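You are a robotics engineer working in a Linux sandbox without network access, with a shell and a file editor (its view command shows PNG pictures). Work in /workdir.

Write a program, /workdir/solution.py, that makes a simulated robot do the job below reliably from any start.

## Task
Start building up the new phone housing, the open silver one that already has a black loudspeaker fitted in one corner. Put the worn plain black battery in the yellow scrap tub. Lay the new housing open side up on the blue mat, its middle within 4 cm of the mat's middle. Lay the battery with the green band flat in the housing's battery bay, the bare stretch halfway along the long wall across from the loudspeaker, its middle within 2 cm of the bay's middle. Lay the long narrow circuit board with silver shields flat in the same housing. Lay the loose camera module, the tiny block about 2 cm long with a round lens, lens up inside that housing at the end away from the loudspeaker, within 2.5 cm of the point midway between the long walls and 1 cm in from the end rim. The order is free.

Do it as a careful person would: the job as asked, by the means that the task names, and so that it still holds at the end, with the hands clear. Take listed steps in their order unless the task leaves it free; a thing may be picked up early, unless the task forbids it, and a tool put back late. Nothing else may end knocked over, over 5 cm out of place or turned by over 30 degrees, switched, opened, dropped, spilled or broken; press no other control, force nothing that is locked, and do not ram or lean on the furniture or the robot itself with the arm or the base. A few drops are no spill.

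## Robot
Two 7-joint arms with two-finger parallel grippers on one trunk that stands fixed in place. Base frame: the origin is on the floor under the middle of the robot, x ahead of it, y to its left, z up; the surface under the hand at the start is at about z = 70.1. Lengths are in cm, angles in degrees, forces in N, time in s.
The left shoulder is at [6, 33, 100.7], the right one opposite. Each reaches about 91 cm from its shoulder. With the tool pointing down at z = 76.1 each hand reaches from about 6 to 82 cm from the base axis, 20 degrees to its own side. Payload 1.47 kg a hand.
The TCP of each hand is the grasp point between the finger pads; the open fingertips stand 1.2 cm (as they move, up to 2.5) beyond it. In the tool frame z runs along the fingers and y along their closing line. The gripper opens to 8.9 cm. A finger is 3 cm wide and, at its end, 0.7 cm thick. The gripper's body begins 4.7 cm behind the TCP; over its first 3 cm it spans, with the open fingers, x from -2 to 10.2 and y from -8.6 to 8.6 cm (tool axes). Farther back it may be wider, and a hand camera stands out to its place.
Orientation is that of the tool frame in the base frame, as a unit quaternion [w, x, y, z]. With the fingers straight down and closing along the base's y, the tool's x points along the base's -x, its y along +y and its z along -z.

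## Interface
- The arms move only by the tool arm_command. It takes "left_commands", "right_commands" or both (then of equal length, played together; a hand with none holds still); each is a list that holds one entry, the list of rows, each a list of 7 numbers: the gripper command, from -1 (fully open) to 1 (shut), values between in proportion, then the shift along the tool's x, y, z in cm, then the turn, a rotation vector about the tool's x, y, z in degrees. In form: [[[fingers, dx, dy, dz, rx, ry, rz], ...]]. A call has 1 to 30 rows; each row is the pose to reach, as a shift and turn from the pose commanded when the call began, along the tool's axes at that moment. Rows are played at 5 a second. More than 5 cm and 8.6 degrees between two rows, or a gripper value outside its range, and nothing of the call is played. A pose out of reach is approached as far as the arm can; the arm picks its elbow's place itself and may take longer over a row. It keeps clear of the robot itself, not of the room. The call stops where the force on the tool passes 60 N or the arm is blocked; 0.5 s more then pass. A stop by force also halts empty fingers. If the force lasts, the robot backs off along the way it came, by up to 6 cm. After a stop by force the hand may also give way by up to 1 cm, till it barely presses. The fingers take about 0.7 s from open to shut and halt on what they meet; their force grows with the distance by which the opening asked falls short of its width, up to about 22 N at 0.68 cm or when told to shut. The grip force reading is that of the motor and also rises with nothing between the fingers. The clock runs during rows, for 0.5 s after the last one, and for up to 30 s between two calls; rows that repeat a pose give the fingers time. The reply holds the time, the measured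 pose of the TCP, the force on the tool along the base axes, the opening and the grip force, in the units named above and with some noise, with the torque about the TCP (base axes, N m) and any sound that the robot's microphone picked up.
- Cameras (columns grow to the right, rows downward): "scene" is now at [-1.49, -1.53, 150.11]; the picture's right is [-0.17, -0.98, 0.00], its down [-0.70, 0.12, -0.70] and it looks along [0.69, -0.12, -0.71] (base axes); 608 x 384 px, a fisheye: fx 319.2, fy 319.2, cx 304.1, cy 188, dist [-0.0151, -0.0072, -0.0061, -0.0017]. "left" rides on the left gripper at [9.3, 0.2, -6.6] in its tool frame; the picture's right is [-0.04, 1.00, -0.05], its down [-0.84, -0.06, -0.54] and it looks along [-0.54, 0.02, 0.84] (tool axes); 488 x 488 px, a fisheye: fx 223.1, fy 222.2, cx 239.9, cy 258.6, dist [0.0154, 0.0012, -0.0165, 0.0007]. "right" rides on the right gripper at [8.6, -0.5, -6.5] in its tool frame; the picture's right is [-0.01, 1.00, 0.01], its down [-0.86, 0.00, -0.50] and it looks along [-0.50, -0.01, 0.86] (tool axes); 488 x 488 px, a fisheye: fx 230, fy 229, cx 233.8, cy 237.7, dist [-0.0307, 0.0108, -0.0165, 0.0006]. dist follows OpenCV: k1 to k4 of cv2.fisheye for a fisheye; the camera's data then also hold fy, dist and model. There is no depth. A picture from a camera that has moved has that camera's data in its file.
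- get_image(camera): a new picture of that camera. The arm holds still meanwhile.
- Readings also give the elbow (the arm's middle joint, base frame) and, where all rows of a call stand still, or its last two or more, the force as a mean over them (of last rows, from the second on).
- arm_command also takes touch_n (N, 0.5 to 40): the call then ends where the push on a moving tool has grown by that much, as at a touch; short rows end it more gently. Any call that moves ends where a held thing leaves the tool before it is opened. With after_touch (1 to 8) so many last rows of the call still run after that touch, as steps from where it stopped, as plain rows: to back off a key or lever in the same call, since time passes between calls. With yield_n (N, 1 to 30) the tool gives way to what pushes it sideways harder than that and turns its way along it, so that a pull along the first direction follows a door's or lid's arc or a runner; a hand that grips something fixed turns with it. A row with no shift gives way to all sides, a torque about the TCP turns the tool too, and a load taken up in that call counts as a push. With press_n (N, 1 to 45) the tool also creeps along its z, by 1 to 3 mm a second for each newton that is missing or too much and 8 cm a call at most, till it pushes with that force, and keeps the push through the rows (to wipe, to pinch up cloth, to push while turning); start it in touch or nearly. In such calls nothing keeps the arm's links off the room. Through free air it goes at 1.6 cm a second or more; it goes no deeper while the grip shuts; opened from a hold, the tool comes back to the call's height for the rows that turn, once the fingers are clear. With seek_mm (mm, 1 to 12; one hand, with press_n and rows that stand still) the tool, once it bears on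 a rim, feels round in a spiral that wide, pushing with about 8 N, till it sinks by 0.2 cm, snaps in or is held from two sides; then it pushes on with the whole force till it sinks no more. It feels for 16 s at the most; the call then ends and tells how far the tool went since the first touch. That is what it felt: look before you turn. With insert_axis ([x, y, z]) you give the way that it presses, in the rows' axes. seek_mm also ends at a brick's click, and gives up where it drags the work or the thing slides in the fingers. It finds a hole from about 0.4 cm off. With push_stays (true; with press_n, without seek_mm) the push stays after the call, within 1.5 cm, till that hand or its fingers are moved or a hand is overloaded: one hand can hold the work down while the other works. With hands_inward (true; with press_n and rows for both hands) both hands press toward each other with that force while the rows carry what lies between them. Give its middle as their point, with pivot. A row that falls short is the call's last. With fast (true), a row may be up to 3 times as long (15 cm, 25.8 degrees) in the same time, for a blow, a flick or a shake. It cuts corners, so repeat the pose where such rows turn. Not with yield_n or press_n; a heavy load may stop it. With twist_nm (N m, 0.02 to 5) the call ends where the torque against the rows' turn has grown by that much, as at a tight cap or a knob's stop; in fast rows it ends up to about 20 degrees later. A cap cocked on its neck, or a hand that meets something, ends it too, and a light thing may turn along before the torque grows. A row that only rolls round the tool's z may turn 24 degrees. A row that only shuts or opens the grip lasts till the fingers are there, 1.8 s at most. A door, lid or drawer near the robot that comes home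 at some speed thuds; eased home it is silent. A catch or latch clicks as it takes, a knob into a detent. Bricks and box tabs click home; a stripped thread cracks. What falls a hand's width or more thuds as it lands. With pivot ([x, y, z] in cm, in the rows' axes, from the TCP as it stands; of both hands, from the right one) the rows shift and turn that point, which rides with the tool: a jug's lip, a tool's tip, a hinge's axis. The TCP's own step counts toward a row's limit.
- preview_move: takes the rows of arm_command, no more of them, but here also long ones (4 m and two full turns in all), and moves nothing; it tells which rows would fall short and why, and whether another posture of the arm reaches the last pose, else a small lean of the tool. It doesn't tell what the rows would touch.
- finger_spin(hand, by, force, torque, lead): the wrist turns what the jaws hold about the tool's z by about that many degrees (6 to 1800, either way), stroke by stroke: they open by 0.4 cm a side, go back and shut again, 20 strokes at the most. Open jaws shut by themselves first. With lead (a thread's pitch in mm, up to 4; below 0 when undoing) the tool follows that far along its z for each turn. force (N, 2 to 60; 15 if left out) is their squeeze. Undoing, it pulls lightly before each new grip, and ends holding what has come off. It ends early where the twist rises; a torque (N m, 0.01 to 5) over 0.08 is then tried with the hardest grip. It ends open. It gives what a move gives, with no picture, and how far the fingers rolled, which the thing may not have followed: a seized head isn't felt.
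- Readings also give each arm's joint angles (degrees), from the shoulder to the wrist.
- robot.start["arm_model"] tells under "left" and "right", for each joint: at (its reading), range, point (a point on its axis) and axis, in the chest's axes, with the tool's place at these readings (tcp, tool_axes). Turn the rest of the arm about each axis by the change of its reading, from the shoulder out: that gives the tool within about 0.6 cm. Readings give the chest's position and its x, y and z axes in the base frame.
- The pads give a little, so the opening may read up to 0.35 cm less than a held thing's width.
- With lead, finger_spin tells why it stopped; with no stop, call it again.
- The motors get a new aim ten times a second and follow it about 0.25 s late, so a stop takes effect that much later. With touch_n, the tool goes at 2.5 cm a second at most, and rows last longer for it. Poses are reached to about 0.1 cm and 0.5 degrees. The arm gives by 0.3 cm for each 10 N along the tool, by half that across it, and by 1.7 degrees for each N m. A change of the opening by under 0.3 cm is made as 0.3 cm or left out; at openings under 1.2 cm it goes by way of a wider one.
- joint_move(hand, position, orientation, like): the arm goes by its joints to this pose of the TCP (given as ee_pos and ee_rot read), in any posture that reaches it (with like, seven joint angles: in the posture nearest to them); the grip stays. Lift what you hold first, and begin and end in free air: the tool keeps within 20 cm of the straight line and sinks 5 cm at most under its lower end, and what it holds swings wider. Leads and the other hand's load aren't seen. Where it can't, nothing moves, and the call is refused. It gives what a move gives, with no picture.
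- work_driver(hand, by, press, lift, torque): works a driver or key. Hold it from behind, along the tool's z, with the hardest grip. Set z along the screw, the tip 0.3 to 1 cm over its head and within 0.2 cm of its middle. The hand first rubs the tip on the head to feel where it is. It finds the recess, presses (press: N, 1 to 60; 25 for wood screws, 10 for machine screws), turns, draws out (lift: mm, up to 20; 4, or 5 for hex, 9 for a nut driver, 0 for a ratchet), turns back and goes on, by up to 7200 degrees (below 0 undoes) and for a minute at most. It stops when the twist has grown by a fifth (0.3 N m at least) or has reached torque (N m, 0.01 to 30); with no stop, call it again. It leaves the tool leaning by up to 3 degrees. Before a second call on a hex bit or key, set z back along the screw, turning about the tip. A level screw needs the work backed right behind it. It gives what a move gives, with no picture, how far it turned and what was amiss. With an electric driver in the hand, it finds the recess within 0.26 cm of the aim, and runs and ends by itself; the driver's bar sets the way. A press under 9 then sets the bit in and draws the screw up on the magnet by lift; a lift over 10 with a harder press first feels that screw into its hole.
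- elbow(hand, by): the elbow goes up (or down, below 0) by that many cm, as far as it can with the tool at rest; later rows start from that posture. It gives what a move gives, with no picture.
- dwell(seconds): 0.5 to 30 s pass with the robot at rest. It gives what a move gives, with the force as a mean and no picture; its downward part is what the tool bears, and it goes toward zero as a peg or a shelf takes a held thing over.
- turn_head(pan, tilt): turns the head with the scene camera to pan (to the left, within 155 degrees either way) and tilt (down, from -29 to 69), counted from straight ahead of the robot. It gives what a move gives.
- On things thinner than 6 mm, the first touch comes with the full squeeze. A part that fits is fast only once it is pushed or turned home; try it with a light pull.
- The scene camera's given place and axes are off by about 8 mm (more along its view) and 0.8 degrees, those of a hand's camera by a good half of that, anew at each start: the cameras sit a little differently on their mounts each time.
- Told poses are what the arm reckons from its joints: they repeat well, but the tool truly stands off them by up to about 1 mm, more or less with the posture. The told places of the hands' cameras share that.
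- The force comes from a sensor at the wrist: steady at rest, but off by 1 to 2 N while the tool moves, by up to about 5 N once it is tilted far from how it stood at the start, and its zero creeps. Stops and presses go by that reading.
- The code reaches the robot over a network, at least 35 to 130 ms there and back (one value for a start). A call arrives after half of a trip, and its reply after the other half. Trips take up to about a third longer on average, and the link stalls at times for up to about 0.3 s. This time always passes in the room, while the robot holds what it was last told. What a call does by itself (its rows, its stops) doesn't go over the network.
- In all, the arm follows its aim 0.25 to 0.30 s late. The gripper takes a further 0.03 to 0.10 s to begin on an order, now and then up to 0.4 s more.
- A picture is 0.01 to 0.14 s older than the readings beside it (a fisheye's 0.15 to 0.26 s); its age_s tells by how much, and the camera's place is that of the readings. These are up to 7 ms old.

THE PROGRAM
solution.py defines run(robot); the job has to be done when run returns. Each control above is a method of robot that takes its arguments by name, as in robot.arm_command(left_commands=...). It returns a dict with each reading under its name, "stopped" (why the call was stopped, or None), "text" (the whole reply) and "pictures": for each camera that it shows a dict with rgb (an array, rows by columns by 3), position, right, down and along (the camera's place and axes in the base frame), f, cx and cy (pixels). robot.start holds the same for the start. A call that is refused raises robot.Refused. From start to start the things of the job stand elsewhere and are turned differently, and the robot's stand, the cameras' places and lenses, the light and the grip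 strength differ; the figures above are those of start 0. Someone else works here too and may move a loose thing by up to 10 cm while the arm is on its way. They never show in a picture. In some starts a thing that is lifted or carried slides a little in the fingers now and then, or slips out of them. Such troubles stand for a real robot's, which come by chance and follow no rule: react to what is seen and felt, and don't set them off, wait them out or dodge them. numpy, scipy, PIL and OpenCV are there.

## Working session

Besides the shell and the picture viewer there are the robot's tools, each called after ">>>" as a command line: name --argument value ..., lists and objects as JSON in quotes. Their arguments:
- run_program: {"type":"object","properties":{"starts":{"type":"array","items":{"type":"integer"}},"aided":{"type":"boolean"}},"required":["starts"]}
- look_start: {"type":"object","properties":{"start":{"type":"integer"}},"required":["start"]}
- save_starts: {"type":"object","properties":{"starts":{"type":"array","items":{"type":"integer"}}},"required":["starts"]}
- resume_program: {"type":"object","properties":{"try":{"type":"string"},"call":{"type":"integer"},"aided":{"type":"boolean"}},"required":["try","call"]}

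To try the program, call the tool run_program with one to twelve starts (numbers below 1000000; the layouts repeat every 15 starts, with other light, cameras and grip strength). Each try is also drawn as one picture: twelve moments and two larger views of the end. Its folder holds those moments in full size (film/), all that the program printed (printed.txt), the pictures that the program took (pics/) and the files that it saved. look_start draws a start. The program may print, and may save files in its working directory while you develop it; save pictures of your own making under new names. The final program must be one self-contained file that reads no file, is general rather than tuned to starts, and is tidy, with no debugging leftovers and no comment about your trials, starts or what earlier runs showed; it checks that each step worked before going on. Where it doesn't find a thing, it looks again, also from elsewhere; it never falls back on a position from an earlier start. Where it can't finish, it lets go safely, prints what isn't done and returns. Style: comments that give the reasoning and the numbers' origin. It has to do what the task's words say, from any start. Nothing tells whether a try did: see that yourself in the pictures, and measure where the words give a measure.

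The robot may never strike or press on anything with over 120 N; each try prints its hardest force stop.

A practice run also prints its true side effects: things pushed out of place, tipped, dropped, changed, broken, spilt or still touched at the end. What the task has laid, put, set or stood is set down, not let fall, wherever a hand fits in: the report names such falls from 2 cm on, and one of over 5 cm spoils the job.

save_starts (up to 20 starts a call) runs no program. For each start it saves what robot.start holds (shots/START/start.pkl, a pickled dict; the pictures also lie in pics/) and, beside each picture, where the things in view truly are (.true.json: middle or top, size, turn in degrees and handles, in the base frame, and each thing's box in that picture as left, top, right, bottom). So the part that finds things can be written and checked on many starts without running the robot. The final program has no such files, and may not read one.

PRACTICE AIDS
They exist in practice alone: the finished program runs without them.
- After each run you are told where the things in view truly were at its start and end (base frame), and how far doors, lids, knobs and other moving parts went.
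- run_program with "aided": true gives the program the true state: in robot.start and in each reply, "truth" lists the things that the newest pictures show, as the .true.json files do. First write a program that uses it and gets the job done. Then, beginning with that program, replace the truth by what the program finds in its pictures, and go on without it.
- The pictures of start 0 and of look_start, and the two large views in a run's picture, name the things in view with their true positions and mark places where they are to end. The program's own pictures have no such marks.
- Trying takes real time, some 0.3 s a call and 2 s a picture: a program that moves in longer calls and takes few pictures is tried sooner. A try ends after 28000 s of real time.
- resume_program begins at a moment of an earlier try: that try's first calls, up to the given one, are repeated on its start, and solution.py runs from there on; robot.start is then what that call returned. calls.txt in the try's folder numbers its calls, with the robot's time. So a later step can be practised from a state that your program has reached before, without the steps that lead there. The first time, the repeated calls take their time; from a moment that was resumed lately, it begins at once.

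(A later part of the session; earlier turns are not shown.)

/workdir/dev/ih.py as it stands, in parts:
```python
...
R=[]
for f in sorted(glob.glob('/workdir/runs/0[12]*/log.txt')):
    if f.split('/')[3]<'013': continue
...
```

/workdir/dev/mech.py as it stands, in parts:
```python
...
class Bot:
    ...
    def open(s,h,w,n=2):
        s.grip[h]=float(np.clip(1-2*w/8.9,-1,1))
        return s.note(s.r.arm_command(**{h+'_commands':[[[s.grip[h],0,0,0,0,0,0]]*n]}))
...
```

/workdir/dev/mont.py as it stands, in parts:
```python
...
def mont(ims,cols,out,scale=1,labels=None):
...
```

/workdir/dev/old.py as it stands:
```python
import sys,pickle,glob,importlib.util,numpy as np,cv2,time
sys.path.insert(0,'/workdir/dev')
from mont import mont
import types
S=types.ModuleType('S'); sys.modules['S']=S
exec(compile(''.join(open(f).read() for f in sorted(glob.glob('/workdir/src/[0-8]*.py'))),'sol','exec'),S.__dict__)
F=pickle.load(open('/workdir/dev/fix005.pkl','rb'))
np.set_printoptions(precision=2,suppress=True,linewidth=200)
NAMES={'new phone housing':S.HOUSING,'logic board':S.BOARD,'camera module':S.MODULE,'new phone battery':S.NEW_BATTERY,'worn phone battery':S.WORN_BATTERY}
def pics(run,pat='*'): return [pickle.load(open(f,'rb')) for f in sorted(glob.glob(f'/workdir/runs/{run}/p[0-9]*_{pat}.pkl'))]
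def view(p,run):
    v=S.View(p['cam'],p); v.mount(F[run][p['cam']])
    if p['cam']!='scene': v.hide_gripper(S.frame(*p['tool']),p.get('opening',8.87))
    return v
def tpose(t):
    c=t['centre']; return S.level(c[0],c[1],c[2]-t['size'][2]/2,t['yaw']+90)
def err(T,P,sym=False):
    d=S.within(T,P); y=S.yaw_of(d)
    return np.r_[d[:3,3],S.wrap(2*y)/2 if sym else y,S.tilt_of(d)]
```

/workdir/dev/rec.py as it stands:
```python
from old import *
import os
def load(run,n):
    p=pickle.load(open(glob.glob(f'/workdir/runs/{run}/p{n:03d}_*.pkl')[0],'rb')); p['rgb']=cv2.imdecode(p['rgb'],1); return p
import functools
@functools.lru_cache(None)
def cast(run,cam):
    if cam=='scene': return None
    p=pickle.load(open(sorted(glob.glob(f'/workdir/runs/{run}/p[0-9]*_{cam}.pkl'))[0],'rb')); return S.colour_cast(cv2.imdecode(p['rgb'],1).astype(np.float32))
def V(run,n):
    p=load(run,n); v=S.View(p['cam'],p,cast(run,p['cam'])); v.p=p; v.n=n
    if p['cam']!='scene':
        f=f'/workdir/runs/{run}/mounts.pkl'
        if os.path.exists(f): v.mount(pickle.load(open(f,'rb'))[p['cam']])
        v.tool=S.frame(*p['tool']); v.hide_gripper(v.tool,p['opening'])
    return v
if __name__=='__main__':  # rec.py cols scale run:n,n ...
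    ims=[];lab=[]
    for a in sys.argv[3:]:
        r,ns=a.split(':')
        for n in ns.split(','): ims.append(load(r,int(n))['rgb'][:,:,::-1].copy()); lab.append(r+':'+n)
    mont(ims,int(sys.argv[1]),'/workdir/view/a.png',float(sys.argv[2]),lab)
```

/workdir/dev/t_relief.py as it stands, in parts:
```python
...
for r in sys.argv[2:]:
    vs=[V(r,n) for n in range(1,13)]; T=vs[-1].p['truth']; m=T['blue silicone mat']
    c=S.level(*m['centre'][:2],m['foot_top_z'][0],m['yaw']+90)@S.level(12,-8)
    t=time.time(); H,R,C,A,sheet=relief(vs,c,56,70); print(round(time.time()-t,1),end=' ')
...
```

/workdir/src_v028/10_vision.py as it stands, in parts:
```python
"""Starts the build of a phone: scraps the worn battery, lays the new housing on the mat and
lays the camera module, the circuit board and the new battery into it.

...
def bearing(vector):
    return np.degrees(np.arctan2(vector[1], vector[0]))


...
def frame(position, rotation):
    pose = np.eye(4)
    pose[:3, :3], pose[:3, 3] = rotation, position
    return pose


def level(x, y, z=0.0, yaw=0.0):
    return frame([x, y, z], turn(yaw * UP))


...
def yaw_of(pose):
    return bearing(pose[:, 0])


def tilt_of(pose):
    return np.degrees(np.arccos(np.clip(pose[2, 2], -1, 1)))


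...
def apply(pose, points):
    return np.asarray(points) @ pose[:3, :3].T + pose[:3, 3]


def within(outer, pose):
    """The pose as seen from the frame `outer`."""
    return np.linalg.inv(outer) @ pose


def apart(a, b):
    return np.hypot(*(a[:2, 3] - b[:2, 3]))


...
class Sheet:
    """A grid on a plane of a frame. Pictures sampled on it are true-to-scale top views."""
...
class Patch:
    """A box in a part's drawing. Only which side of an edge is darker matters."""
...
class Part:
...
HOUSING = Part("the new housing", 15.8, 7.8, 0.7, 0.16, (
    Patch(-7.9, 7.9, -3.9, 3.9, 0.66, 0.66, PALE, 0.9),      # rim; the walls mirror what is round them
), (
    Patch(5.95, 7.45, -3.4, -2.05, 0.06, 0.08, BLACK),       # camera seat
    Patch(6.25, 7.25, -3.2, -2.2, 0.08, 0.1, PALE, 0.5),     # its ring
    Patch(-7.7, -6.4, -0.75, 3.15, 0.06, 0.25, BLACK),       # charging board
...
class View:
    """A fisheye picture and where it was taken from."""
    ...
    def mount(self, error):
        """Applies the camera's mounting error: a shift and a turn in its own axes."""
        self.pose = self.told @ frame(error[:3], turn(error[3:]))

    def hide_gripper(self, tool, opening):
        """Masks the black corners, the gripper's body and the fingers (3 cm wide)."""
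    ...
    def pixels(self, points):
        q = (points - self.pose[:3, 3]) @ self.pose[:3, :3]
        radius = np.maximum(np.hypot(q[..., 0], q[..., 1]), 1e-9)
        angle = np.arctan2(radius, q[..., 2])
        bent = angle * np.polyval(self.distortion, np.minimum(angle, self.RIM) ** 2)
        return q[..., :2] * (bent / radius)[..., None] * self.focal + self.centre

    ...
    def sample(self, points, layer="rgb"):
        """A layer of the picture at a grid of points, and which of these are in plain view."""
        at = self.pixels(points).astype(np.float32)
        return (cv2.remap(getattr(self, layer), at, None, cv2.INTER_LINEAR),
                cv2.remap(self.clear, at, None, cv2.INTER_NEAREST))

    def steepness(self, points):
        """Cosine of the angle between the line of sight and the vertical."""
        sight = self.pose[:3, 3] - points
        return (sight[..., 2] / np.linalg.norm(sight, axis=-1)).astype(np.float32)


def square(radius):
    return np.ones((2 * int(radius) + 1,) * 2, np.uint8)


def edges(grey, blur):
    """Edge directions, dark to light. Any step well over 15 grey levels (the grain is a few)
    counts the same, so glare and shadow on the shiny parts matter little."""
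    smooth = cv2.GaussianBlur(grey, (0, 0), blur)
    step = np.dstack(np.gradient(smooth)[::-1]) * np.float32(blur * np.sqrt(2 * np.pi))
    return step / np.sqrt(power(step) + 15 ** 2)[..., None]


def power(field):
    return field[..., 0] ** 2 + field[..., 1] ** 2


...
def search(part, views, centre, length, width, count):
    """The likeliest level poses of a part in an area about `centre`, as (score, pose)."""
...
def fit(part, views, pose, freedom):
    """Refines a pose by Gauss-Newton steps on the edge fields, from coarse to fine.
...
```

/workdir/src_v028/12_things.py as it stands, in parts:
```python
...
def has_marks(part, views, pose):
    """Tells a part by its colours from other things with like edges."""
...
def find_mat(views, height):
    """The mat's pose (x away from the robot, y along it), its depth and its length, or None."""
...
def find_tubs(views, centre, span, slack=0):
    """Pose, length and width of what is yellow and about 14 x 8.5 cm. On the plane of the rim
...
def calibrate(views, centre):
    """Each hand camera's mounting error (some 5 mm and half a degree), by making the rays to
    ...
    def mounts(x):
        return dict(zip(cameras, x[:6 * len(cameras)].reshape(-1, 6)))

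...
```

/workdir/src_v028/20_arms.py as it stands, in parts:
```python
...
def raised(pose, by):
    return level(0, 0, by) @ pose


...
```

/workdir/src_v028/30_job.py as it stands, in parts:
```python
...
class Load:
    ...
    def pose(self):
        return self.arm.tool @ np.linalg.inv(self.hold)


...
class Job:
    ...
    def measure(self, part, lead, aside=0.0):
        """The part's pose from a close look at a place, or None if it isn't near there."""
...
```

View /workdir/view/a.png

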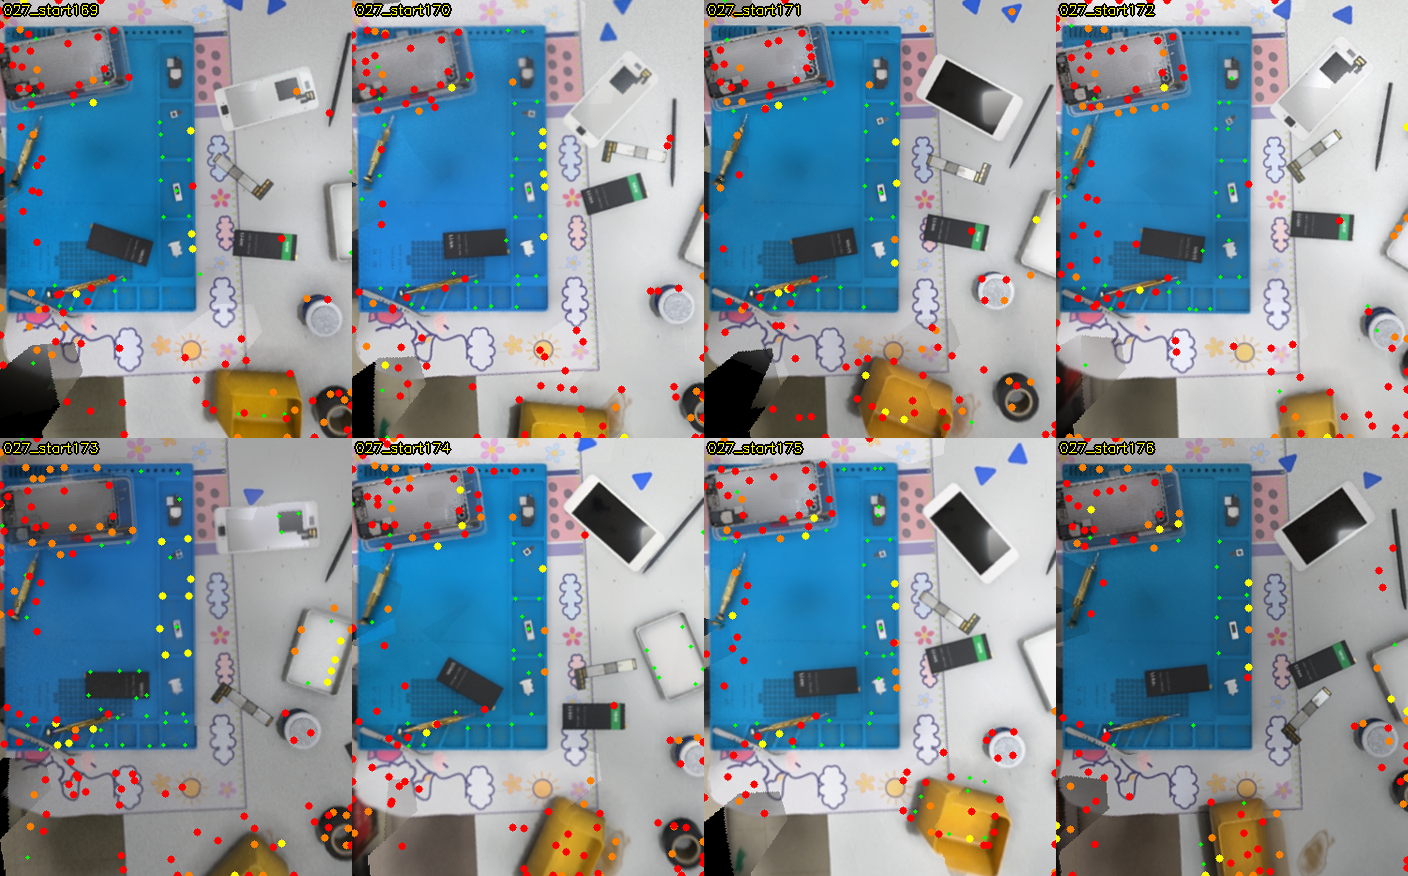

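```bash
cd /workdir/dev; nproc; cat > t_relief2.py <<'E'
from rec import *
from scipy.ndimage import maximum_filter
from multiprocessing import Pool
cv2.setNumThreads(1)
CELL=0.15
def volume(views, centre, length, width,K=1,C=1.0):
    sheet, blur = S.Sheet(length, width, CELL), 1.3
    points = S.apply(centre, sheet.points)
    heights, out = np.arange(0, 5.3, 0.4), []
    for height in heights:
        field, energy, total = 0, 0, C
        for view in views:
            grey, clear = view.sample(points + height*S.UP, "grey")
            seen, clear = S.edges(grey, blur), cv2.erode(clear, S.square(2*blur))
            weight = clear * view.steepness(points) ** K
            field, energy, total = field + seen * weight[..., None], energy+S.power(seen)*weight, total + weight
        g=lambda a:cv2.GaussianBlur(a, (0, 0), 0.5/CELL)
        out.append((g(S.power(field / total[..., None])),g(energy/total)))
    return points,heights,np.array(out)
def one(r):
    vs=[V(r,n) for n in range(1,13)]; T=dict(load(r,len(glob.glob(f'/workdir/runs/{r}/p[0-9]*.pkl'))-1)['truth']); T.update(vs[-1].p['truth']); m=T['blue silicone mat']
    c=S.level(*m['centre'][:2],m['foot_top_z'][0],m['yaw']+90)@S.level(12,-8)
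    P,H,O=volume(vs,c,56,70); res={}
    for eps in (0.08,0.2):
      A=O[:,0]/(O[:,1]+eps)
      for nb in (7,11,15):
        pk=(A>0.25)&(A==maximum_filter(A,(99,nb,nb))); pk[-1]=False
        k,y,x=np.nonzero(pk); res[eps,nb]=np.c_[P[y,x][:,:2],H[k],A[pk]]
    return r,T,res
if __name__=='__main__':
    runs=[os.path.basename(d) for d in sorted(glob.glob('/workdir/runs/0[12]*')) if os.path.exists(d+'/mounts.pkl') and os.path.basename(d)>='017']
    seen=set(); runs=[r for r in runs if not (r.split('_')[1] in seen or seen.add(r.split('_')[1]))]
    pickle.dump(Pool(4).map(one,runs),open('relief.pkl','wb')); print(len(runs))
E
time python3 t_relief2.py
cat > t_relief3.py <<'E'
from rec import *
D=pickle.load(open('relief.pkl','rb'))
def lane(P,a,b,r):
    d=b-a; t=np.clip((P-a)@d/(d@d),0,1); return np.linalg.norm(P-a-t[:,None]*d,axis=1)<r
for key in D[0][2]:
  for th in (0.3,0.35,0.4,0.45):
    miss={}; fp={'logic board':[], 'new phone battery':[]}
    for r,T,res in D:
        p=res[key]; p=p[p[:,3]>th]
        tall=[]
        for k,rad,h in (('alcohol damper pot',3.3,2.3),('insulating tape',3.6,1.3),('white parts tray',7.5,1.1),('clear tool case',10.5,2.3),('scrap tub',9,2.3),('black antistatic brush',7,1.1)):
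            if k in T:
                c=np.array(T[k].get('centre',T[k].get('top')))[:2]; near=np.linalg.norm(p[:,:2]-c,axis=1)<rad; tall.append(np.linalg.norm(p[:,:2]-c,axis=1)<rad+1)
                m=np.array(T['blue silicone mat']['centre'][:2])
                if c[0]-m[0]<37 and c[1]-m[1]>-40: miss.setdefault(k[:7],[]).append((p[near,2]>h).sum())
        q=p[~np.any(tall,axis=0)]
        for k in fp:
            s=lane(q[:,:2],np.array(T[k]['centre'][:2]),np.array(T['blue silicone mat']['centre'][:2])+[6,0],6); fp[k].append(q[s,2].max(initial=0))
    print(key,th,'miss',{k:f'{(np.array(v)==0).sum()}/{len(v)}' for k,v in miss.items()},{k[:5]:[int((np.array(v)>h).sum()) for h in (0.9,1.3,2.1)] for k,v in fp.items()})
E
python3 t_relief3.py
```

```text
2
45
(0.08, 7) 0.3 miss {'alcohol': '5/39', 'clear t': '0/45', 'scrap t': '0/28', 'insulat': '1/11', 'white p': '3/12'} {'logic': [39, 19, 17], 'new p': [43, 21, 19]}
(0.08, 7) 0.35 miss {'alcohol': '5/39', 'clear t': '0/45', 'scrap t': '1/28', 'insulat': '1/11', 'white p': '3/12'} {'logic': [39, 10, 8], 'new p': [42, 13, 10]}
(0.08, 7) 0.4 miss {'alcohol': '6/39', 'clear t': '0/45', 'scrap t': '6/28', 'insulat': '1/11', 'white p': '3/12'} {'logic': [37, 10, 8], 'new p': [36, 12, 8]}
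(0.08, 7) 0.45 miss {'alcohol': '9/39', 'clear t': '0/45', 'scrap t': '13/28', 'insulat': '2/11', 'white p': '3/12'} {'logic': [32, 8, 7], 'new p': [29, 9, 7]}
(0.08, 11) 0.3 miss {'alcohol': '12/39', 'clear t': '0/45', 'scrap t': '4/28', 'insulat': '2/11', 'white p': '5/12'} {'logic': [29, 10, 10], 'new p': [31, 13, 12]}
(0.08, 11) 0.35 miss {'alcohol': '12/39', 'clear t': '0/45', 'scrap t': '6/28', 'insulat': '2/11', 'white p': '5/12'} {'logic': [27, 2, 1], 'new p': [27, 5, 3]}
(0.08, 11) 0.4 miss {'alcohol': '12/39', 'clear t': '0/45', 'scrap t': '10/28', 'insulat': '2/11', 'white p': '5/12'} {'logic': [24, 1, 0], 'new p': [23, 2, 0]}
(0.08, 11) 0.45 miss {'alcohol': '13/39', 'clear t': '0/45', 'scrap t': '14/28', 'insulat': '3/11', 'white p': '5/12'} {'logic': [19, 1, 0], 'new p': [17, 2, 0]}
(0.08, 15) 0.3 miss {'alcohol': '16/39', 'clear t': '0/45', 'scrap t': '6/28', 'insulat': '3/11', 'white p': '6/12'} {'logic': [24, 10, 9], 'new p': [28, 13, 11]}
(0.08, 15) 0.35 miss {'alcohol': '16/39', 'clear t': '0/45', 'scrap t': '9/28', 'insulat': '3/11', 'white p': '6/12'} {'logic': [21, 2, 1], 'new p': [24, 5, 3]}
(0.08, 15) 0.4 miss {'alcohol': '16/39', 'clear t': '0/45', 'scrap t': '13/28', 'insulat': '3/11', 'white p': '6/12'} {'logic': [18, 1, 0], 'new p': [19, 2, 0]}
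(0.08, 15) 0.45 miss {'alcohol': '18/39', 'clear t': '0/45', 'scrap t': '15/28', 'insulat': '4/11', 'white p': '6/12'} {'logic': [15, 1, 0], 'new p': [14, 2, 0]}
(0.2, 7) 0.3 miss {'alcohol': '16/39', 'clear t': '0/45', 'scrap t': '7/28', 'insulat': '0/11', 'white p': '3/12'} {'logic': [30, 8, 5], 'new p': [30, 10, 5]}
(0.2, 7) 0.35 miss {'alcohol': '18/39', 'clear t': '0/45', 'scrap t': '11/28', 'insulat': '1/11', 'white p': '4/12'} {'logic': [23, 6, 3], 'new p': [21, 7, 4]}
(0.2, 7) 0.4 miss {'alcohol': '19/39', 'clear t': '0/45', 'scrap t': '17/28', 'insulat': '1/11', 'white p': '4/12'} {'logic': [9, 2, 2], 'new p': [10, 2, 2]}
(0.2, 7) 0.45 miss {'alcohol': '22/39', 'clear t': '0/45', 'scrap t': '21/28', 'insulat': '3/11', 'white p': '4/12'} {'logic': [2, 0, 0], 'new p': [3, 0, 0]}
(0.2, 11) 0.3 miss {'alcohol': '20/39', 'clear t': '0/45', 'scrap t': '8/28', 'insulat': '3/11', 'white p': '5/12'} {'logic': [21, 1, 0], 'new p': [20, 2, 0]}
(0.2, 11) 0.35 miss {'alcohol': '23/39', 'clear t': '0/45', 'scrap t': '12/28', 'insulat': '4/11', 'white p': '5/12'} {'logic': [13, 1, 0], 'new p': [13, 1, 0]}
(0.2, 11) 0.4 miss {'alcohol': '27/39', 'clear t': '0/45', 'scrap t': '17/28', 'insulat': '4/11', 'white p': '5/12'} {'logic': [5, 0, 0], 'new p': [6, 0, 0]}
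(0.2, 11) 0.45 miss {'alcohol': '30/39', 'clear t': '0/45', 'scrap t': '21/28', 'insulat': '4/11', 'white p': '5/12'} {'logic': [2, 0, 0], 'new p': [3, 0, 0]}
(0.2, 15) 0.3 miss {'alcohol': '24/39', 'clear t': '0/45', 'scrap t': '10/28', 'insulat': '5/11', 'white p': '5/12'} {'logic': [16, 1, 0], 'new p': [18, 2, 0]}
(0.2, 15) 0.35 miss {'alcohol': '25/39', 'clear t': '0/45', 'scrap t': '15/28', 'insulat': '5/11', 'white p': '5/12'} {'logic': [11, 1, 0], 'new p': [12, 1, 0]}
(0.2, 15) 0.4 miss {'alcohol': '29/39', 'clear t': '0/45', 'scrap t': '19/28', 'insulat': '5/11', 'white p': '5/12'} {'logic': [4, 0, 0], 'new p': [5, 0, 0]}
(0.2, 15) 0.45 miss {'alcohol': '32/39', 'clear t': '0/45', 'scrap t': '21/28', 'insulat': '5/11', 'white p': '5/12'} {'logic': [2, 0, 0], 'new p': [3, 0, 0]}
real	1m32.933s
user	2m59.376s
sys	0m4.168s
```

```bash
cd /workdir/dev; cat > t_relief4.py <<'E'
from rec import *
def discord(views, centre, length, width,K,CELL,SIG):
    sheet, blur = S.Sheet(length, width, CELL), 1.3
    points = S.apply(centre, sheet.points)
    out = []
    for height in (0.1,0.55):
        field, energy, total = 0, 0, 1e-6
        for view in views:
            grey, clear = view.sample(points + height*S.UP, "grey")
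            seen, clear = S.edges(grey, blur), cv2.erode(clear, S.square(2*blur))
            weight = clear * view.steepness(points) ** K
            field, energy, total = field + seen * weight[..., None], energy+S.power(seen)*weight, total + weight
        out.append(cv2.GaussianBlur(energy/total-S.power(field / total[..., None]), (0, 0), SIG/CELL))
    return points,np.min(out,axis=0)
if __name__=='__main__':
  K,CELL,SIG=map(float,sys.argv[1].split(','))
  ims=[];lab=[]
  for r in sys.argv[2:]:
    vs=[V(r,n) for n in range(1,13)]; T=vs[-1].p['truth']; m=T['blue silicone mat']
    c=S.level(*m['centre'][:2],m['foot_top_z'][0],m['yaw']+90)@S.level(12,-8)
    P,D=discord(vs,c,56,70,K,CELL,SIG)
    ims+=[cv2.applyColorMap((D*600).clip(0,255).astype(np.uint8),cv2.COLORMAP_JET)[::-1]]; lab+=[r]
  mont(ims,4,'/workdir/view/a.png',1.1*CELL/0.2,lab)
E
python3 t_relief4.py 2,0.25,0.8 027_start169 027_start170 027_start171 027_start172 027_start173 027_start174 027_start175 027_start176
```

```text
(no output)
```

View /workdir/view/a.png

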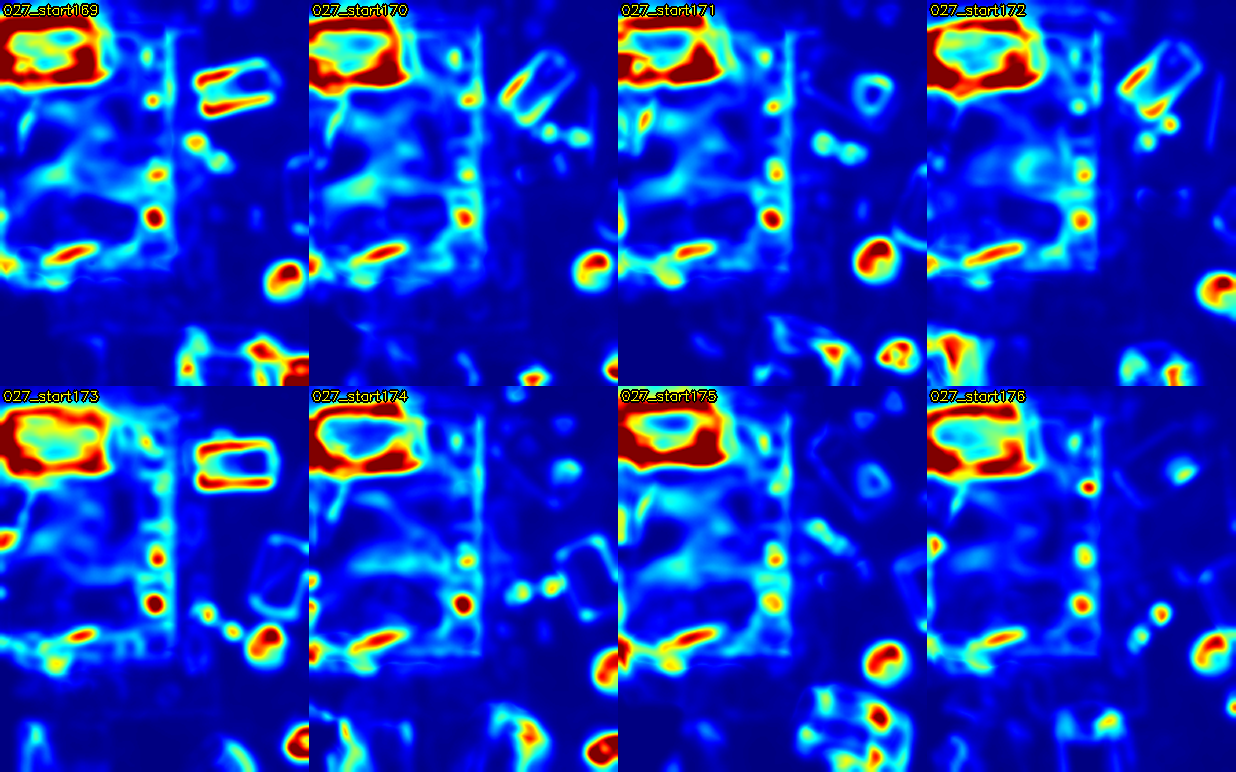

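```bash
cd /workdir/dev; cat > t_relief3.py <<'E'
from rec import *
D=pickle.load(open('relief.pkl','rb'))
def lane(P,a,b):
    d=b-a; t=np.clip((P-a)@d/(d@d),0,1); return np.linalg.norm(P-a-t[:,None]*d,axis=1),t
rows=[]
for r,T,res in D:
    m=np.array(T['blue silicone mat']['centre'][:2])
    for k,rad in (('alcohol damper pot',2.6),('insulating tape',3),('white parts tray',5),('scrap tub',5),('black antistatic brush',3)):
        if k not in T: continue
        c=np.array(T[k].get('centre',T[k].get('top')))[:2]
        for part in ('logic board','new phone battery','worn phone battery'):
            a=np.array(T[part]['centre'][:2]); b=m+[6,0] if part[0]!='w' else np.array(T['scrap tub']['top'][:2])
            d,t=lane(c[None],a,b)
            if d[0]-rad<7 and not (k=='scrap tub' and part[0]=='w'):
                s=[]
                for key in ((0.08,7),(0.08,11)):
                    p=res[key]; near=(np.linalg.norm(p[:,:2]-c,axis=1)<rad*1.4)&(p[:,2]>1.3); s.append(np.sort(p[near,3])[::-1][:3])
                rows.append((round(d[0]-rad,1),round(t[0],2),r[-3:],k[:7],part[:5],*s))
for x in sorted(rows,key=lambda x:x[0])[:40]: print(*x)
E
python3 t_relief3.py
```

```text
1.2 0.29 128 alcohol new p [0.43 0.33] []
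1.2 0.29 158 alcohol new p [0.55 0.4 ] [0.55]
1.2 0.29 173 alcohol new p [0.5  0.47] [0.5]
3.0 0.35 128 white p new p [] []
3.1 0.35 158 white p new p [0.66] [0.66]
3.1 0.35 173 white p new p [0.72 0.72] [0.72 0.72]
4.4 0.0 106 white p logic [0.7] [0.7]
4.4 0.0 151 white p logic [] []
4.4 0.0 166 white p logic [] []
5.2 0.0 123 alcohol new p [0.66 0.63 0.61] [0.63 0.61]
5.2 0.0 153 alcohol new p [0.41] []
5.2 0.0 168 alcohol new p [0.42] [0.42]
5.4 0.0 132 scrap t new p [0.46 0.37 0.36] [0.37 0.36]
5.4 0.0 162 scrap t new p [0.42] []
5.6 0.24 105 alcohol new p [0.58] [0.58]
5.6 0.24 165 alcohol new p [0.57] []
6.0 0.0 114 white p logic [] []
6.0 0.0 144 white p logic [] []
6.0 0.0 174 white p logic [] []
6.5 0.0 128 alcohol logic [0.43 0.33] []
6.5 0.0 158 alcohol logic [0.55 0.4 ] [0.55]
6.5 0.0 173 alcohol logic [0.5  0.47] [0.5]
```

```bash
cd /workdir/dev; cat > t_relief5.py <<'E'
from rec import *
import re
from scipy.ndimage import maximum_filter
from multiprocessing import Pool
cv2.setNumThreads(1)
def peaks(views, centre, length, width,CELL,C,mode):
    sheet, blur = S.Sheet(length, width, CELL), 1.3
    points = S.apply(centre, sheet.points)
    heights, out = np.arange(0, 5.3, 0.4), []
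    for height in heights:
        field, energy, total = 0, 0, C
        for view in views:
            grey, clear = view.sample(points + height*S.UP, "grey")
            seen, clear = S.edges(grey, blur), cv2.erode(clear, S.square(2*blur))
            weight = clear * view.steepness(points)
            field, energy, total = field + seen * weight[..., None], energy+S.power(seen)*weight, total + weight
        g=lambda a:cv2.GaussianBlur(a, (0, 0), 0.5/CELL)
        out.append(g(S.power(field / total[..., None]))/(g(energy/total)+0.08))
    A=np.array(out); res={}
    for nb in (7,11):
        pk=(A>0.25)&(A==maximum_filter(A,(99,nb,nb))); pk[-1]=False
        k,y,x=np.nonzero(pk); low=maximum_filter(A[:3].max(0),3)
        res[mode,nb]=np.c_[points[y,x][:,:2],heights[k],A[pk],A[pk]-low[y,x]]
    return res
def one(r):
    vs=[V(r,n) for n in range(1,13)]; out=[]
    txt=open(f'/workdir/runs/{r}/log.txt').read()
    for nm,part in (('circuit board','logic board'),('new battery','new phone battery')):
        m=re.search(r'fit '+nm+r'\S* \[v(\d+) v(\d+) v(\d+)\][^\n]*\n[^\n]*= locate +'+nm,txt)
        if not m: continue
        cl=[V(r,int(n)) for n in m.groups()]; T=cl[-1].p['truth']; mt=T['blue silicone mat']
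        a=np.array(T[part]['centre'][:2]); b=np.array(mt['centre'][:2])+[6,0]
        c=S.level(*(a+b)/2,mt['foot_top_z'][0],S.bearing(b-a)); L=np.linalg.norm(b-a)+24
        res={}
        res.update(peaks(cl,c,L,24,0.15,0.3,'close')); res.update(peaks(cl+vs,c,L,24,0.15,1,'both')); res.update(peaks(cl*3+vs,c,L,24,0.15,1,'both3'))
        out.append((r,part,a,b,T,res))
    return out
if __name__=='__main__':
    runs=[os.path.basename(d) for d in sorted(glob.glob('/workdir/runs/0[12]*')) if os.path.exists(d+'/mounts.pkl') and os.path.basename(d)>='019']
    seen=set(); runs=[r for r in runs if not (r.split('_')[1] in seen or seen.add(r.split('_')[1]))]
    pickle.dump(sum(Pool(2).map(one,runs),[]),open('relief5.pkl','wb')); print(len(runs))
E
time python3 t_relief5.py
cat > t_relief6.py <<'E'
from rec import *
D=pickle.load(open('relief5.pkl','rb'))
def lane(P,a,b):
    d=b-a; t=np.clip((P-a)@d/(d@d),0,1); return np.linalg.norm(P-a-t[:,None]*d,axis=1)
for key in D[0][-1]:
  for col in (3,4):
    hit={}; fp=[]
    for r,part,a,b,T,res in D:
        p=res[key]; p=p[p[:,2]>1.3]; tall=np.zeros(len(p),bool)
        for k,rad in (('alcohol damper pot',2.6),('insulating tape',3),('white parts tray',5),('scrap tub',5.5),('black antistatic brush',3),('clear tool case',7.5)):
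            if k not in T: continue
            c=np.array(T[k].get('centre',T[k].get('top')))[:2]; near=np.linalg.norm(p[:,:2]-c,axis=1)<rad*1.5; tall|=near
            if lane(c[None],a,b)[0]-rad<8 and k[0]!='c': hit.setdefault(k[:3],[]).append(p[near,col].max(initial=0))
        q=p[~tall]; fp.append(q[lane(q[:,:2],a,b)<6.5,col].max(initial=0))
    print(key,col,'fp',np.percentile(fp,[50,75,90,100]),{k:np.sort(v)[:6] for k,v in hit.items()})
E
python3 t_relief6.py | sed 's/array//g'
```

```text
30
('close', 7) 3 fp [0.59 0.63 0.68 0.72] {'whi': ([0.  , 0.  , 0.55, 0.66, 0.71, 0.71]), 'alc': ([0.  , 0.56, 0.61, 0.65, 0.67, 0.7 ]), 'scr': ([0.74, 0.76])}
('close', 7) 4 fp [0.3  0.39 0.47 0.55] {'whi': ([0.  , 0.  , 0.  , 0.22, 0.61, 0.62]), 'alc': ([0.  , 0.02, 0.07, 0.15, 0.18, 0.34]), 'scr': ([0.22, 0.51])}
('close', 11) 3 fp [0.58 0.63 0.68 0.72] {'whi': ([0.  , 0.  , 0.55, 0.66, 0.71, 0.71]), 'alc': ([0.  , 0.  , 0.  , 0.56, 0.67, 0.7 ]), 'scr': ([0.74, 0.76])}
('close', 11) 4 fp [0.15 0.35 0.42 0.55] {'whi': ([0.  , 0.  , 0.  , 0.22, 0.61, 0.62]), 'alc': ([0.  , 0.  , 0.  , 0.07, 0.15, 0.34]), 'scr': ([0.22, 0.39])}
('both', 7) 3 fp [0.29 0.33 0.46 0.62] {'whi': ([0.  , 0.  , 0.  , 0.  , 0.  , 0.54]), 'alc': ([0.45, 0.46, 0.55, 0.55, 0.57, 0.58]), 'scr': ([0.37, 0.6 ])}
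('both', 7) 4 fp [0.09 0.15 0.19 0.28] {'whi': ([0.  , 0.  , 0.  , 0.  , 0.  , 0.16]), 'alc': ([0.29, 0.31, 0.31, 0.35, 0.36, 0.36]), 'scr': ([0.15, 0.32])}
('both', 11) 3 fp [0.26 0.3  0.33 0.5 ] {'whi': ([0., 0., 0., 0., 0., 0.]), 'alc': ([0.39, 0.45, 0.46, 0.55, 0.57, 0.58]), 'scr': ([0.37, 0.6 ])}
('both', 11) 4 fp [0.05 0.15 0.19 0.25] {'whi': ([0., 0., 0., 0., 0., 0.]), 'alc': ([0.21, 0.31, 0.31, 0.35, 0.36, 0.36]), 'scr': ([0.15, 0.28])}
('both3', 7) 3 fp [0.34 0.43 0.51 0.63] {'whi': ([0.  , 0.  , 0.  , 0.  , 0.  , 0.34]), 'alc': ([0.52, 0.59, 0.61, 0.63, 0.65, 0.66]), 'scr': ([0.57, 0.71])}
('both3', 7) 4 fp [0.15 0.18 0.23 0.28] {'whi': ([0. , 0. , 0. , 0. , 0. , 0.3]), 'alc': ([0.31, 0.35, 0.38, 0.42, 0.42, 0.43]), 'scr': ([0.32, 0.34])}
('both3', 11) 3 fp [0.3  0.33 0.38 0.59] {'whi': ([0.  , 0.  , 0.  , 0.  , 0.  , 0.34]), 'alc': ([0.52, 0.59, 0.61, 0.63, 0.65, 0.66]), 'scr': ([0.51, 0.71])}
('both3', 11) 4 fp [0.13 0.18 0.23 0.28] {'whi': ([0. , 0. , 0. , 0. , 0. , 0.3]), 'alc': ([0.31, 0.35, 0.38, 0.42, 0.42, 0.43]), 'scr': ([0.32, 0.34])}
real	1m42.100s
user	3m6.458s
sys	0m1.137s
```

```bash
cd /workdir/dev; cat > un.py <<'E'
# loader for unaided runs' own pictures: U(run,n) -> View (mount calibrated from the survey)
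from rec import *
import json
@functools.lru_cache(None)
def files(run): return {int(os.path.basename(f).split('_')[0]):f for f in sorted(glob.glob(f'/workdir/runs/{run}/pics/*.png')) if not os.path.basename(f).startswith('000')}
def raw(run,n,cast=None,opening=8.87):
    f=files(run)[n]; cam=f[:-4].split('_')[-1]; p=json.load(open(f[:-3]+'json')); p['rgb']=cv2.imread(f)[:,:,::-1]
    v=S.View(cam,p,cast); v.n=n
    if cam!='scene':
        C=S.frame([9,0,-6.6],S.Rotation.from_matrix(np.column_stack([[0,1,0],[-0.85,0,-0.52],[-0.52,0,0.85]])).as_matrix())
        v.hide_gripper(v.told@np.linalg.inv(C),opening)
    return v
@functools.lru_cache(None)
def cal(run):
    ns=[n for n,f in sorted(files(run).items()) if 'scene' not in f][:12]; casts={}; vs=[]
    for n in ns:
        cam=files(run)[n][:-4].split('_')[-1]; vs.append(raw(run,n,casts.get(cam))); casts[cam]=vs[-1].cast
    z=min(v.told[2,3] for v in vs)-22; mat=S.find_mat(vs,z)[0]
    return S.calibrate(vs,mat@S.level(9,0)),casts,S.find_mat(vs,z),vs
def U(run,n):
    m,c=cal(run)[:2]; cam=files(run)[n][:-4].split('_')[-1]; v=raw(run,n,c[cam]); v.mount(m[cam]); return v
def job(run,views):
    j=object.__new__(S.Job); j.mat,*j.mat_size=cal(run)[2]; j.bench=j.mat[2,3]-0.25; j.seen={}; j.overview=cal(run)[3]; j.tub=None
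    j.look_closely=lambda *a,**k:views
    return j
def fmt(x): return 'None' if x is None else '<%.2f %.2f %.2f y%.1f t%.1f>'%(*x[:3,3],S.yaw_of(x),S.tilt_of(x))
def draw(part,views,poses):
    ims=[]
    for v in views:
        im=v.rgb[:,:,::-1].clip(0,255).astype(np.uint8).copy()
        for P,col in zip(poses,((0,0,255),(0,255,0),(255,0,255))):
            if P is None: continue
            for b in part.body:
                c=np.array([[b.u0,b.v0],[b.u1,b.v0],[b.u1,b.v1],[b.u0,b.v1],[b.u0,b.v0]]); q=np.concatenate([np.linspace(c[i],c[i+1],8) for i in range(4)])
                cv2.polylines(im,[v.pixels(S.apply(P,np.c_[q,np.full(len(q),b.top)])).round().astype(np.int32)],True,col,1)
        ims.append(im)
    return ims
E
cat > t20.py <<'E'
from un import *
r='028_start208'; vs=[U(r,n) for n in (209,212,215)]; j=job(r,vs); print(fmt(j.mat))
lead=S.level(47,15,j.mat[2,3],-20)
for look in (S.HOUSING,S.HOUSING.outline):
  for h in (0,1.5,3):
    t=time.time(); f=S.search(look,vs,S.raised(S.level(47,15,j.mat[2,3]),h),20,20,2); print(h,look.on_blue,round(time.time()-t,1),[(round(s,2),fmt(p)) for s,p in f])
    s,p=S.fit(look,vs,f[0][1],S.FREE); s2,p2=S.fit(look,vs,p,S.FREE); print('    ',round(s,2),fmt(p),round(s2,2),fmt(p2),S.has_marks(S.HOUSING,vs,p2))
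E
python3 t20.py
```

```text
<48.78 7.04 69.61 y-7.1 t0.0>
0 False 0.7 [(0.4, '<44.76 14.52 69.61 y-11.0 t0.0>'), (0.37, '<46.36 15.00 69.61 y-18.4 t0.0>')]
     0.32 <45.30 14.63 69.86 y-13.8 t20.1> 0.3 <45.26 14.58 69.69 y-14.1 t23.2> True
1.5 False 0.7 [(0.52, '<45.56 15.00 71.11 y-11.0 t0.0>'), (0.38, '<45.40 14.04 71.11 y-18.4 t0.0>')]
     0.45 <45.79 14.91 71.97 y-11.8 t14.2> 0.61 <45.80 14.68 71.93 y-13.6 t19.2> True
3 False 0.7 [(0.54, '<45.88 15.48 72.61 y-7.3 t0.0>'), (0.42, '<45.72 14.52 72.61 y-14.7 t0.0>')]
     0.36 <45.82 15.23 72.18 y-9.2 t9.5> 0.45 <45.81 14.94 72.02 y-11.6 t14.8> True
0 True 0.7 [(0.68, '<46.52 14.36 69.61 y-14.7 t0.0>'), (0.63, '<44.44 14.68 69.61 y165.3 t0.0>')]
     0.56 <46.39 14.34 70.01 y-12.2 t9.8> 0.57 <46.36 14.36 70.08 y-12.5 t9.2> False
1.5 True 0.7 [(0.7, '<45.56 14.52 71.11 y165.3 t0.0>'), (0.64, '<46.52 14.36 71.11 y-14.7 t0.0>')]
     0.66 <45.45 14.70 71.18 y166.7 t10.6> 0.82 <45.74 14.72 71.94 y166.5 t18.7> False
3 True 0.7 [(0.71, '<45.72 14.52 72.61 y165.3 t0.0>'), (0.67, '<45.88 15.48 72.61 y180.0 t0.0>')]
     0.82 <45.74 14.72 71.94 y166.5 t18.7> 0.82 <45.74 14.73 71.94 y166.5 t18.7> False
```

```bash
cd /workdir/dev; cat > t21.py <<'E'
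from un import *
import re
def tubpart(L,W): return S.Part("tub",L,W,2*S.TUB_HEIGHT,0.35,(S.Patch(-L/2,L/2,-W/2,W/2,0,S.TUB_HEIGHT,S.BLACK,1.0),),(),(),on_blue=True)
for r,first,sets in (('028_start216',(89,93,96),[(132,135,138)]),('028_start207',(99,102,105),[(150,153,156),(235,238,241),(292,295,298)])):
    vs=[U(r,n) for n in first]; j=job(r,vs); b={'028_start216':69.75,'028_start207':71.2}[r]
    c=S.level(*vs[0].pose[:2,3],b); f=S.find_tubs(vs,c,40,3)
    if not f: vs=[U(r,n) for n in (79,83,86)]; f=S.find_tubs(vs,S.level(*vs[0].pose[:2,3],b),40,3)
    P,L,W=f[0]; print(r,fmt(P),L,W); T=tubpart(L,W)
    for ns in [[v.n for v in vs]]+sets:
        w=[U(r,n) for n in ns]; print(ns,[(fmt(x[0]),round(x[1],1),round(x[2],1)) for x in S.find_tubs(w,P,40,3)])
        for d in (S.level(0,0),S.level(1,2,0,8)):
            s,p=S.fit(T,w,P@d,S.LYING); print('   ',round(s,2),fmt(p))
        j=job(r,w); j.mat[2,3]=b+.25; j.bench=b; t=time.time(); print('    battery',fmt(j.measure(S.WORN_BATTERY,S.raised(P,.25))),round(time.time()-t,1))
for d in sorted(glob.glob('/workdir/runs/02[47]*')):
    r=os.path.basename(d); txt=open(d+'/log.txt').read()
    m=re.findall(r'= find_tubs \[v(\d+) v(\d+) v(\d+)\].*-> \[\[<(\S+) (\S+) (\S+) y(\S+) t\S+> (\S+) ([\d.]+)\]',txt[:txt.index('> pick')])[-1]
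    x=list(map(float,m[3:])); P=S.level(*x[:4]); T=tubpart(*x[4:]); w=[V(r,int(n)) for n in m[:3]]; tt=w[0].p['truth']['scrap tub']; TP=S.level(*tt['top'],tt['yaw'])
    s,p=S.fit(T,w,P,S.LYING); n=int(re.search(r'tub_is_there +v(\d+)',txt)[1]); s1,p1=S.fit(T,[V(r,n)],P,S.LYING); s2,p2=S.fit(T,[V(r,n)],P@S.level(0,3.5),S.LYING); s3,p3=S.fit(T,[V(r,n)],P@S.level(4,0),S.LYING)
    e=lambda q:S.within(TP,q)[:2,3]
    print(r,x[4:],tt['size'],'box',e(P),'fit %.2f'%s,e(p),'inhand %.2f'%s1,e(p1),'off %.2f %.1f | %.2f %.1f'%(s2,S.apart(p2,P@S.level(0,3.5)),s3,S.apart(p3,P@S.level(4,0))))
E
python3 t21.py
```

```text
028_start216 <56.25 -38.38 69.75 y149.5 t0.0> 14.074878946940103 9.038478597005208
[89, 93, 96] [('<56.28 -38.32 69.75 y-30.5 t0.0>', 13.9, 8.9)]
    0.86 <56.18 -38.35 69.75 y149.6 t0.0>
    0.86 <56.19 -38.35 69.75 y149.6 t0.0>
    battery None 1.7
(132, 135, 138) []
    0.61 <56.22 -38.37 69.75 y149.5 t0.0>
    0.3 <55.83 -40.19 69.75 y175.3 t0.0>
    battery <55.25 -35.18 74.49 y152.9 t0.0> 1.8
028_start207 <58.68 -33.93 71.20 y170.5 t0.0> 13.699915568033854 8.088429768880209
[99, 102, 105] [('<58.68 -33.93 71.20 y-9.5 t0.0>', 13.6, 8.0)]
    0.85 <58.63 -33.91 71.20 y170.6 t0.0>
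    0.85 <58.63 -33.91 71.20 y170.6 t0.0>
    battery None 3.8
(150, 153, 156) [('<58.67 -33.99 71.20 y-9.5 t0.0>', 13.6, 8.1)]
    0.84 <58.62 -34.00 71.20 y171.5 t0.0>
    0.84 <58.62 -34.00 71.20 y171.5 t0.0>
    battery None 3.6
(235, 238, 241) [('<59.20 -33.18 71.20 y172.2 t0.0>', 13.7, 8.2)]
    0.85 <59.13 -33.25 71.20 y172.8 t0.0>
    0.85 <59.13 -33.25 71.20 y172.8 t0.0>
    battery None 3.8
(292, 295, 298) [('<59.31 -31.05 71.20 y-13.5 t0.0>', 13.6, 8.1)]
    0.84 <59.26 -31.08 71.20 y166.6 t0.0>
    0.36 <58.67 -33.52 71.20 y166.7 t0.0>
    battery None 3.8
024_start152 [12.6, 7.8] [7.6, 12.7] box [0.04 0.03] fit 0.78 [0.08 0.13] inhand 0.74 [ 0.01 -0.5 ] off 0.28 2.0 | 0.74 4.5
024_start161 [14.27, 8.8] [8.2, 13.6] box [-0.1 -0.1] fit 0.72 [-0.02 -0.11] inhand 0.51 [-0.34  0.84] off 0.51 3.4 | 0.50 3.1
024_start162 [13.6, 8.0] [7.4, 13.0] box [-0.04  0.03] fit 0.85 [-0.07  0.05] inhand 0.50 [-0.24 -0.12] off 0.49 1.8 | 0.39 3.0
024_start163 [14.13, 7.47] [7.4, 14.2] box [0.06 0.05] fit 0.72 [-0.01  0.23] inhand 0.52 [-0.08 -0.52] off 0.23 2.7 | 0.54 3.4
024_start164 [12.93, 7.87] [7.3, 12.6] box [-0.03  0.07] fit 0.80 [-0.07  0.  ] inhand 0.54 [-0.19  0.1 ] off 0.21 2.0 | 0.54 3.8
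024_start165 [13.12, 8.23] [7.6, 12.5] box [-0.12 -0.06] fit 0.87 [-0.12 -0.01] inhand 0.57 [-0.08  0.05] off 0.59 3.5 | 0.30 2.2
027_start169 [12.67, 7.33] [7.4, 12.6] box [-0.04  0.02] fit 0.66 [-0.14  0.05] inhand 0.57 [-0.09 -0.52] off 0.56 3.5 | 0.56 4.5
027_start170 [13.73, 8.4] [8.2, 13.6] box [-0.02 -0.12] fit 0.77 [-0.04 -0.06] inhand 0.61 [-0.02  0.48] off 0.60 3.6 | 0.59 4.6
027_start171 [13.87, 8.8] [8.2, 13.2] box [-0.02 -0.06] fit 0.81 [-0.04  0.01] inhand 0.62 [0.11 0.44] off 0.62 3.7 | 0.59 3.5
027_start172 [12.53, 7.47] [7.4, 12.6] box [-0.09 -0.07] fit 0.68 [-0.06 -0.07] inhand 0.55 [ 0.12 -0.57] off 0.55 3.7 | 0.55 4.5
027_start173 [14.27, 7.87] [7.6, 13.7] box [-0.01 -0.04] fit 0.72 [0.06 0.06] inhand 0.33 [ 0.42 -0.46] off 0.42 4.0 | 0.43 3.4
027_start174 [13.47, 8.53] [8.3, 13.5] box [-0.06  0.02] fit 0.71 [0.01 0.01] inhand 0.41 [ 0.06 -0.5 ] off 0.41 3.7 | 0.00 2.0
027_start175 [12.53, 8.53] [8.1, 12.4] box [0.02 0.04] fit 0.81 [0.07 0.02] inhand 0.67 [ 0.12 -0.45] off 0.67 3.4 | 0.67 3.5
027_start176 [14.13, 8.8] [8.2, 13.6] box [-0.   -0.05] fit 0.74 [ 0.05 -0.06] inhand 0.60 [0.09 0.53] off 0.23 1.9 | 0.60 4.6
```

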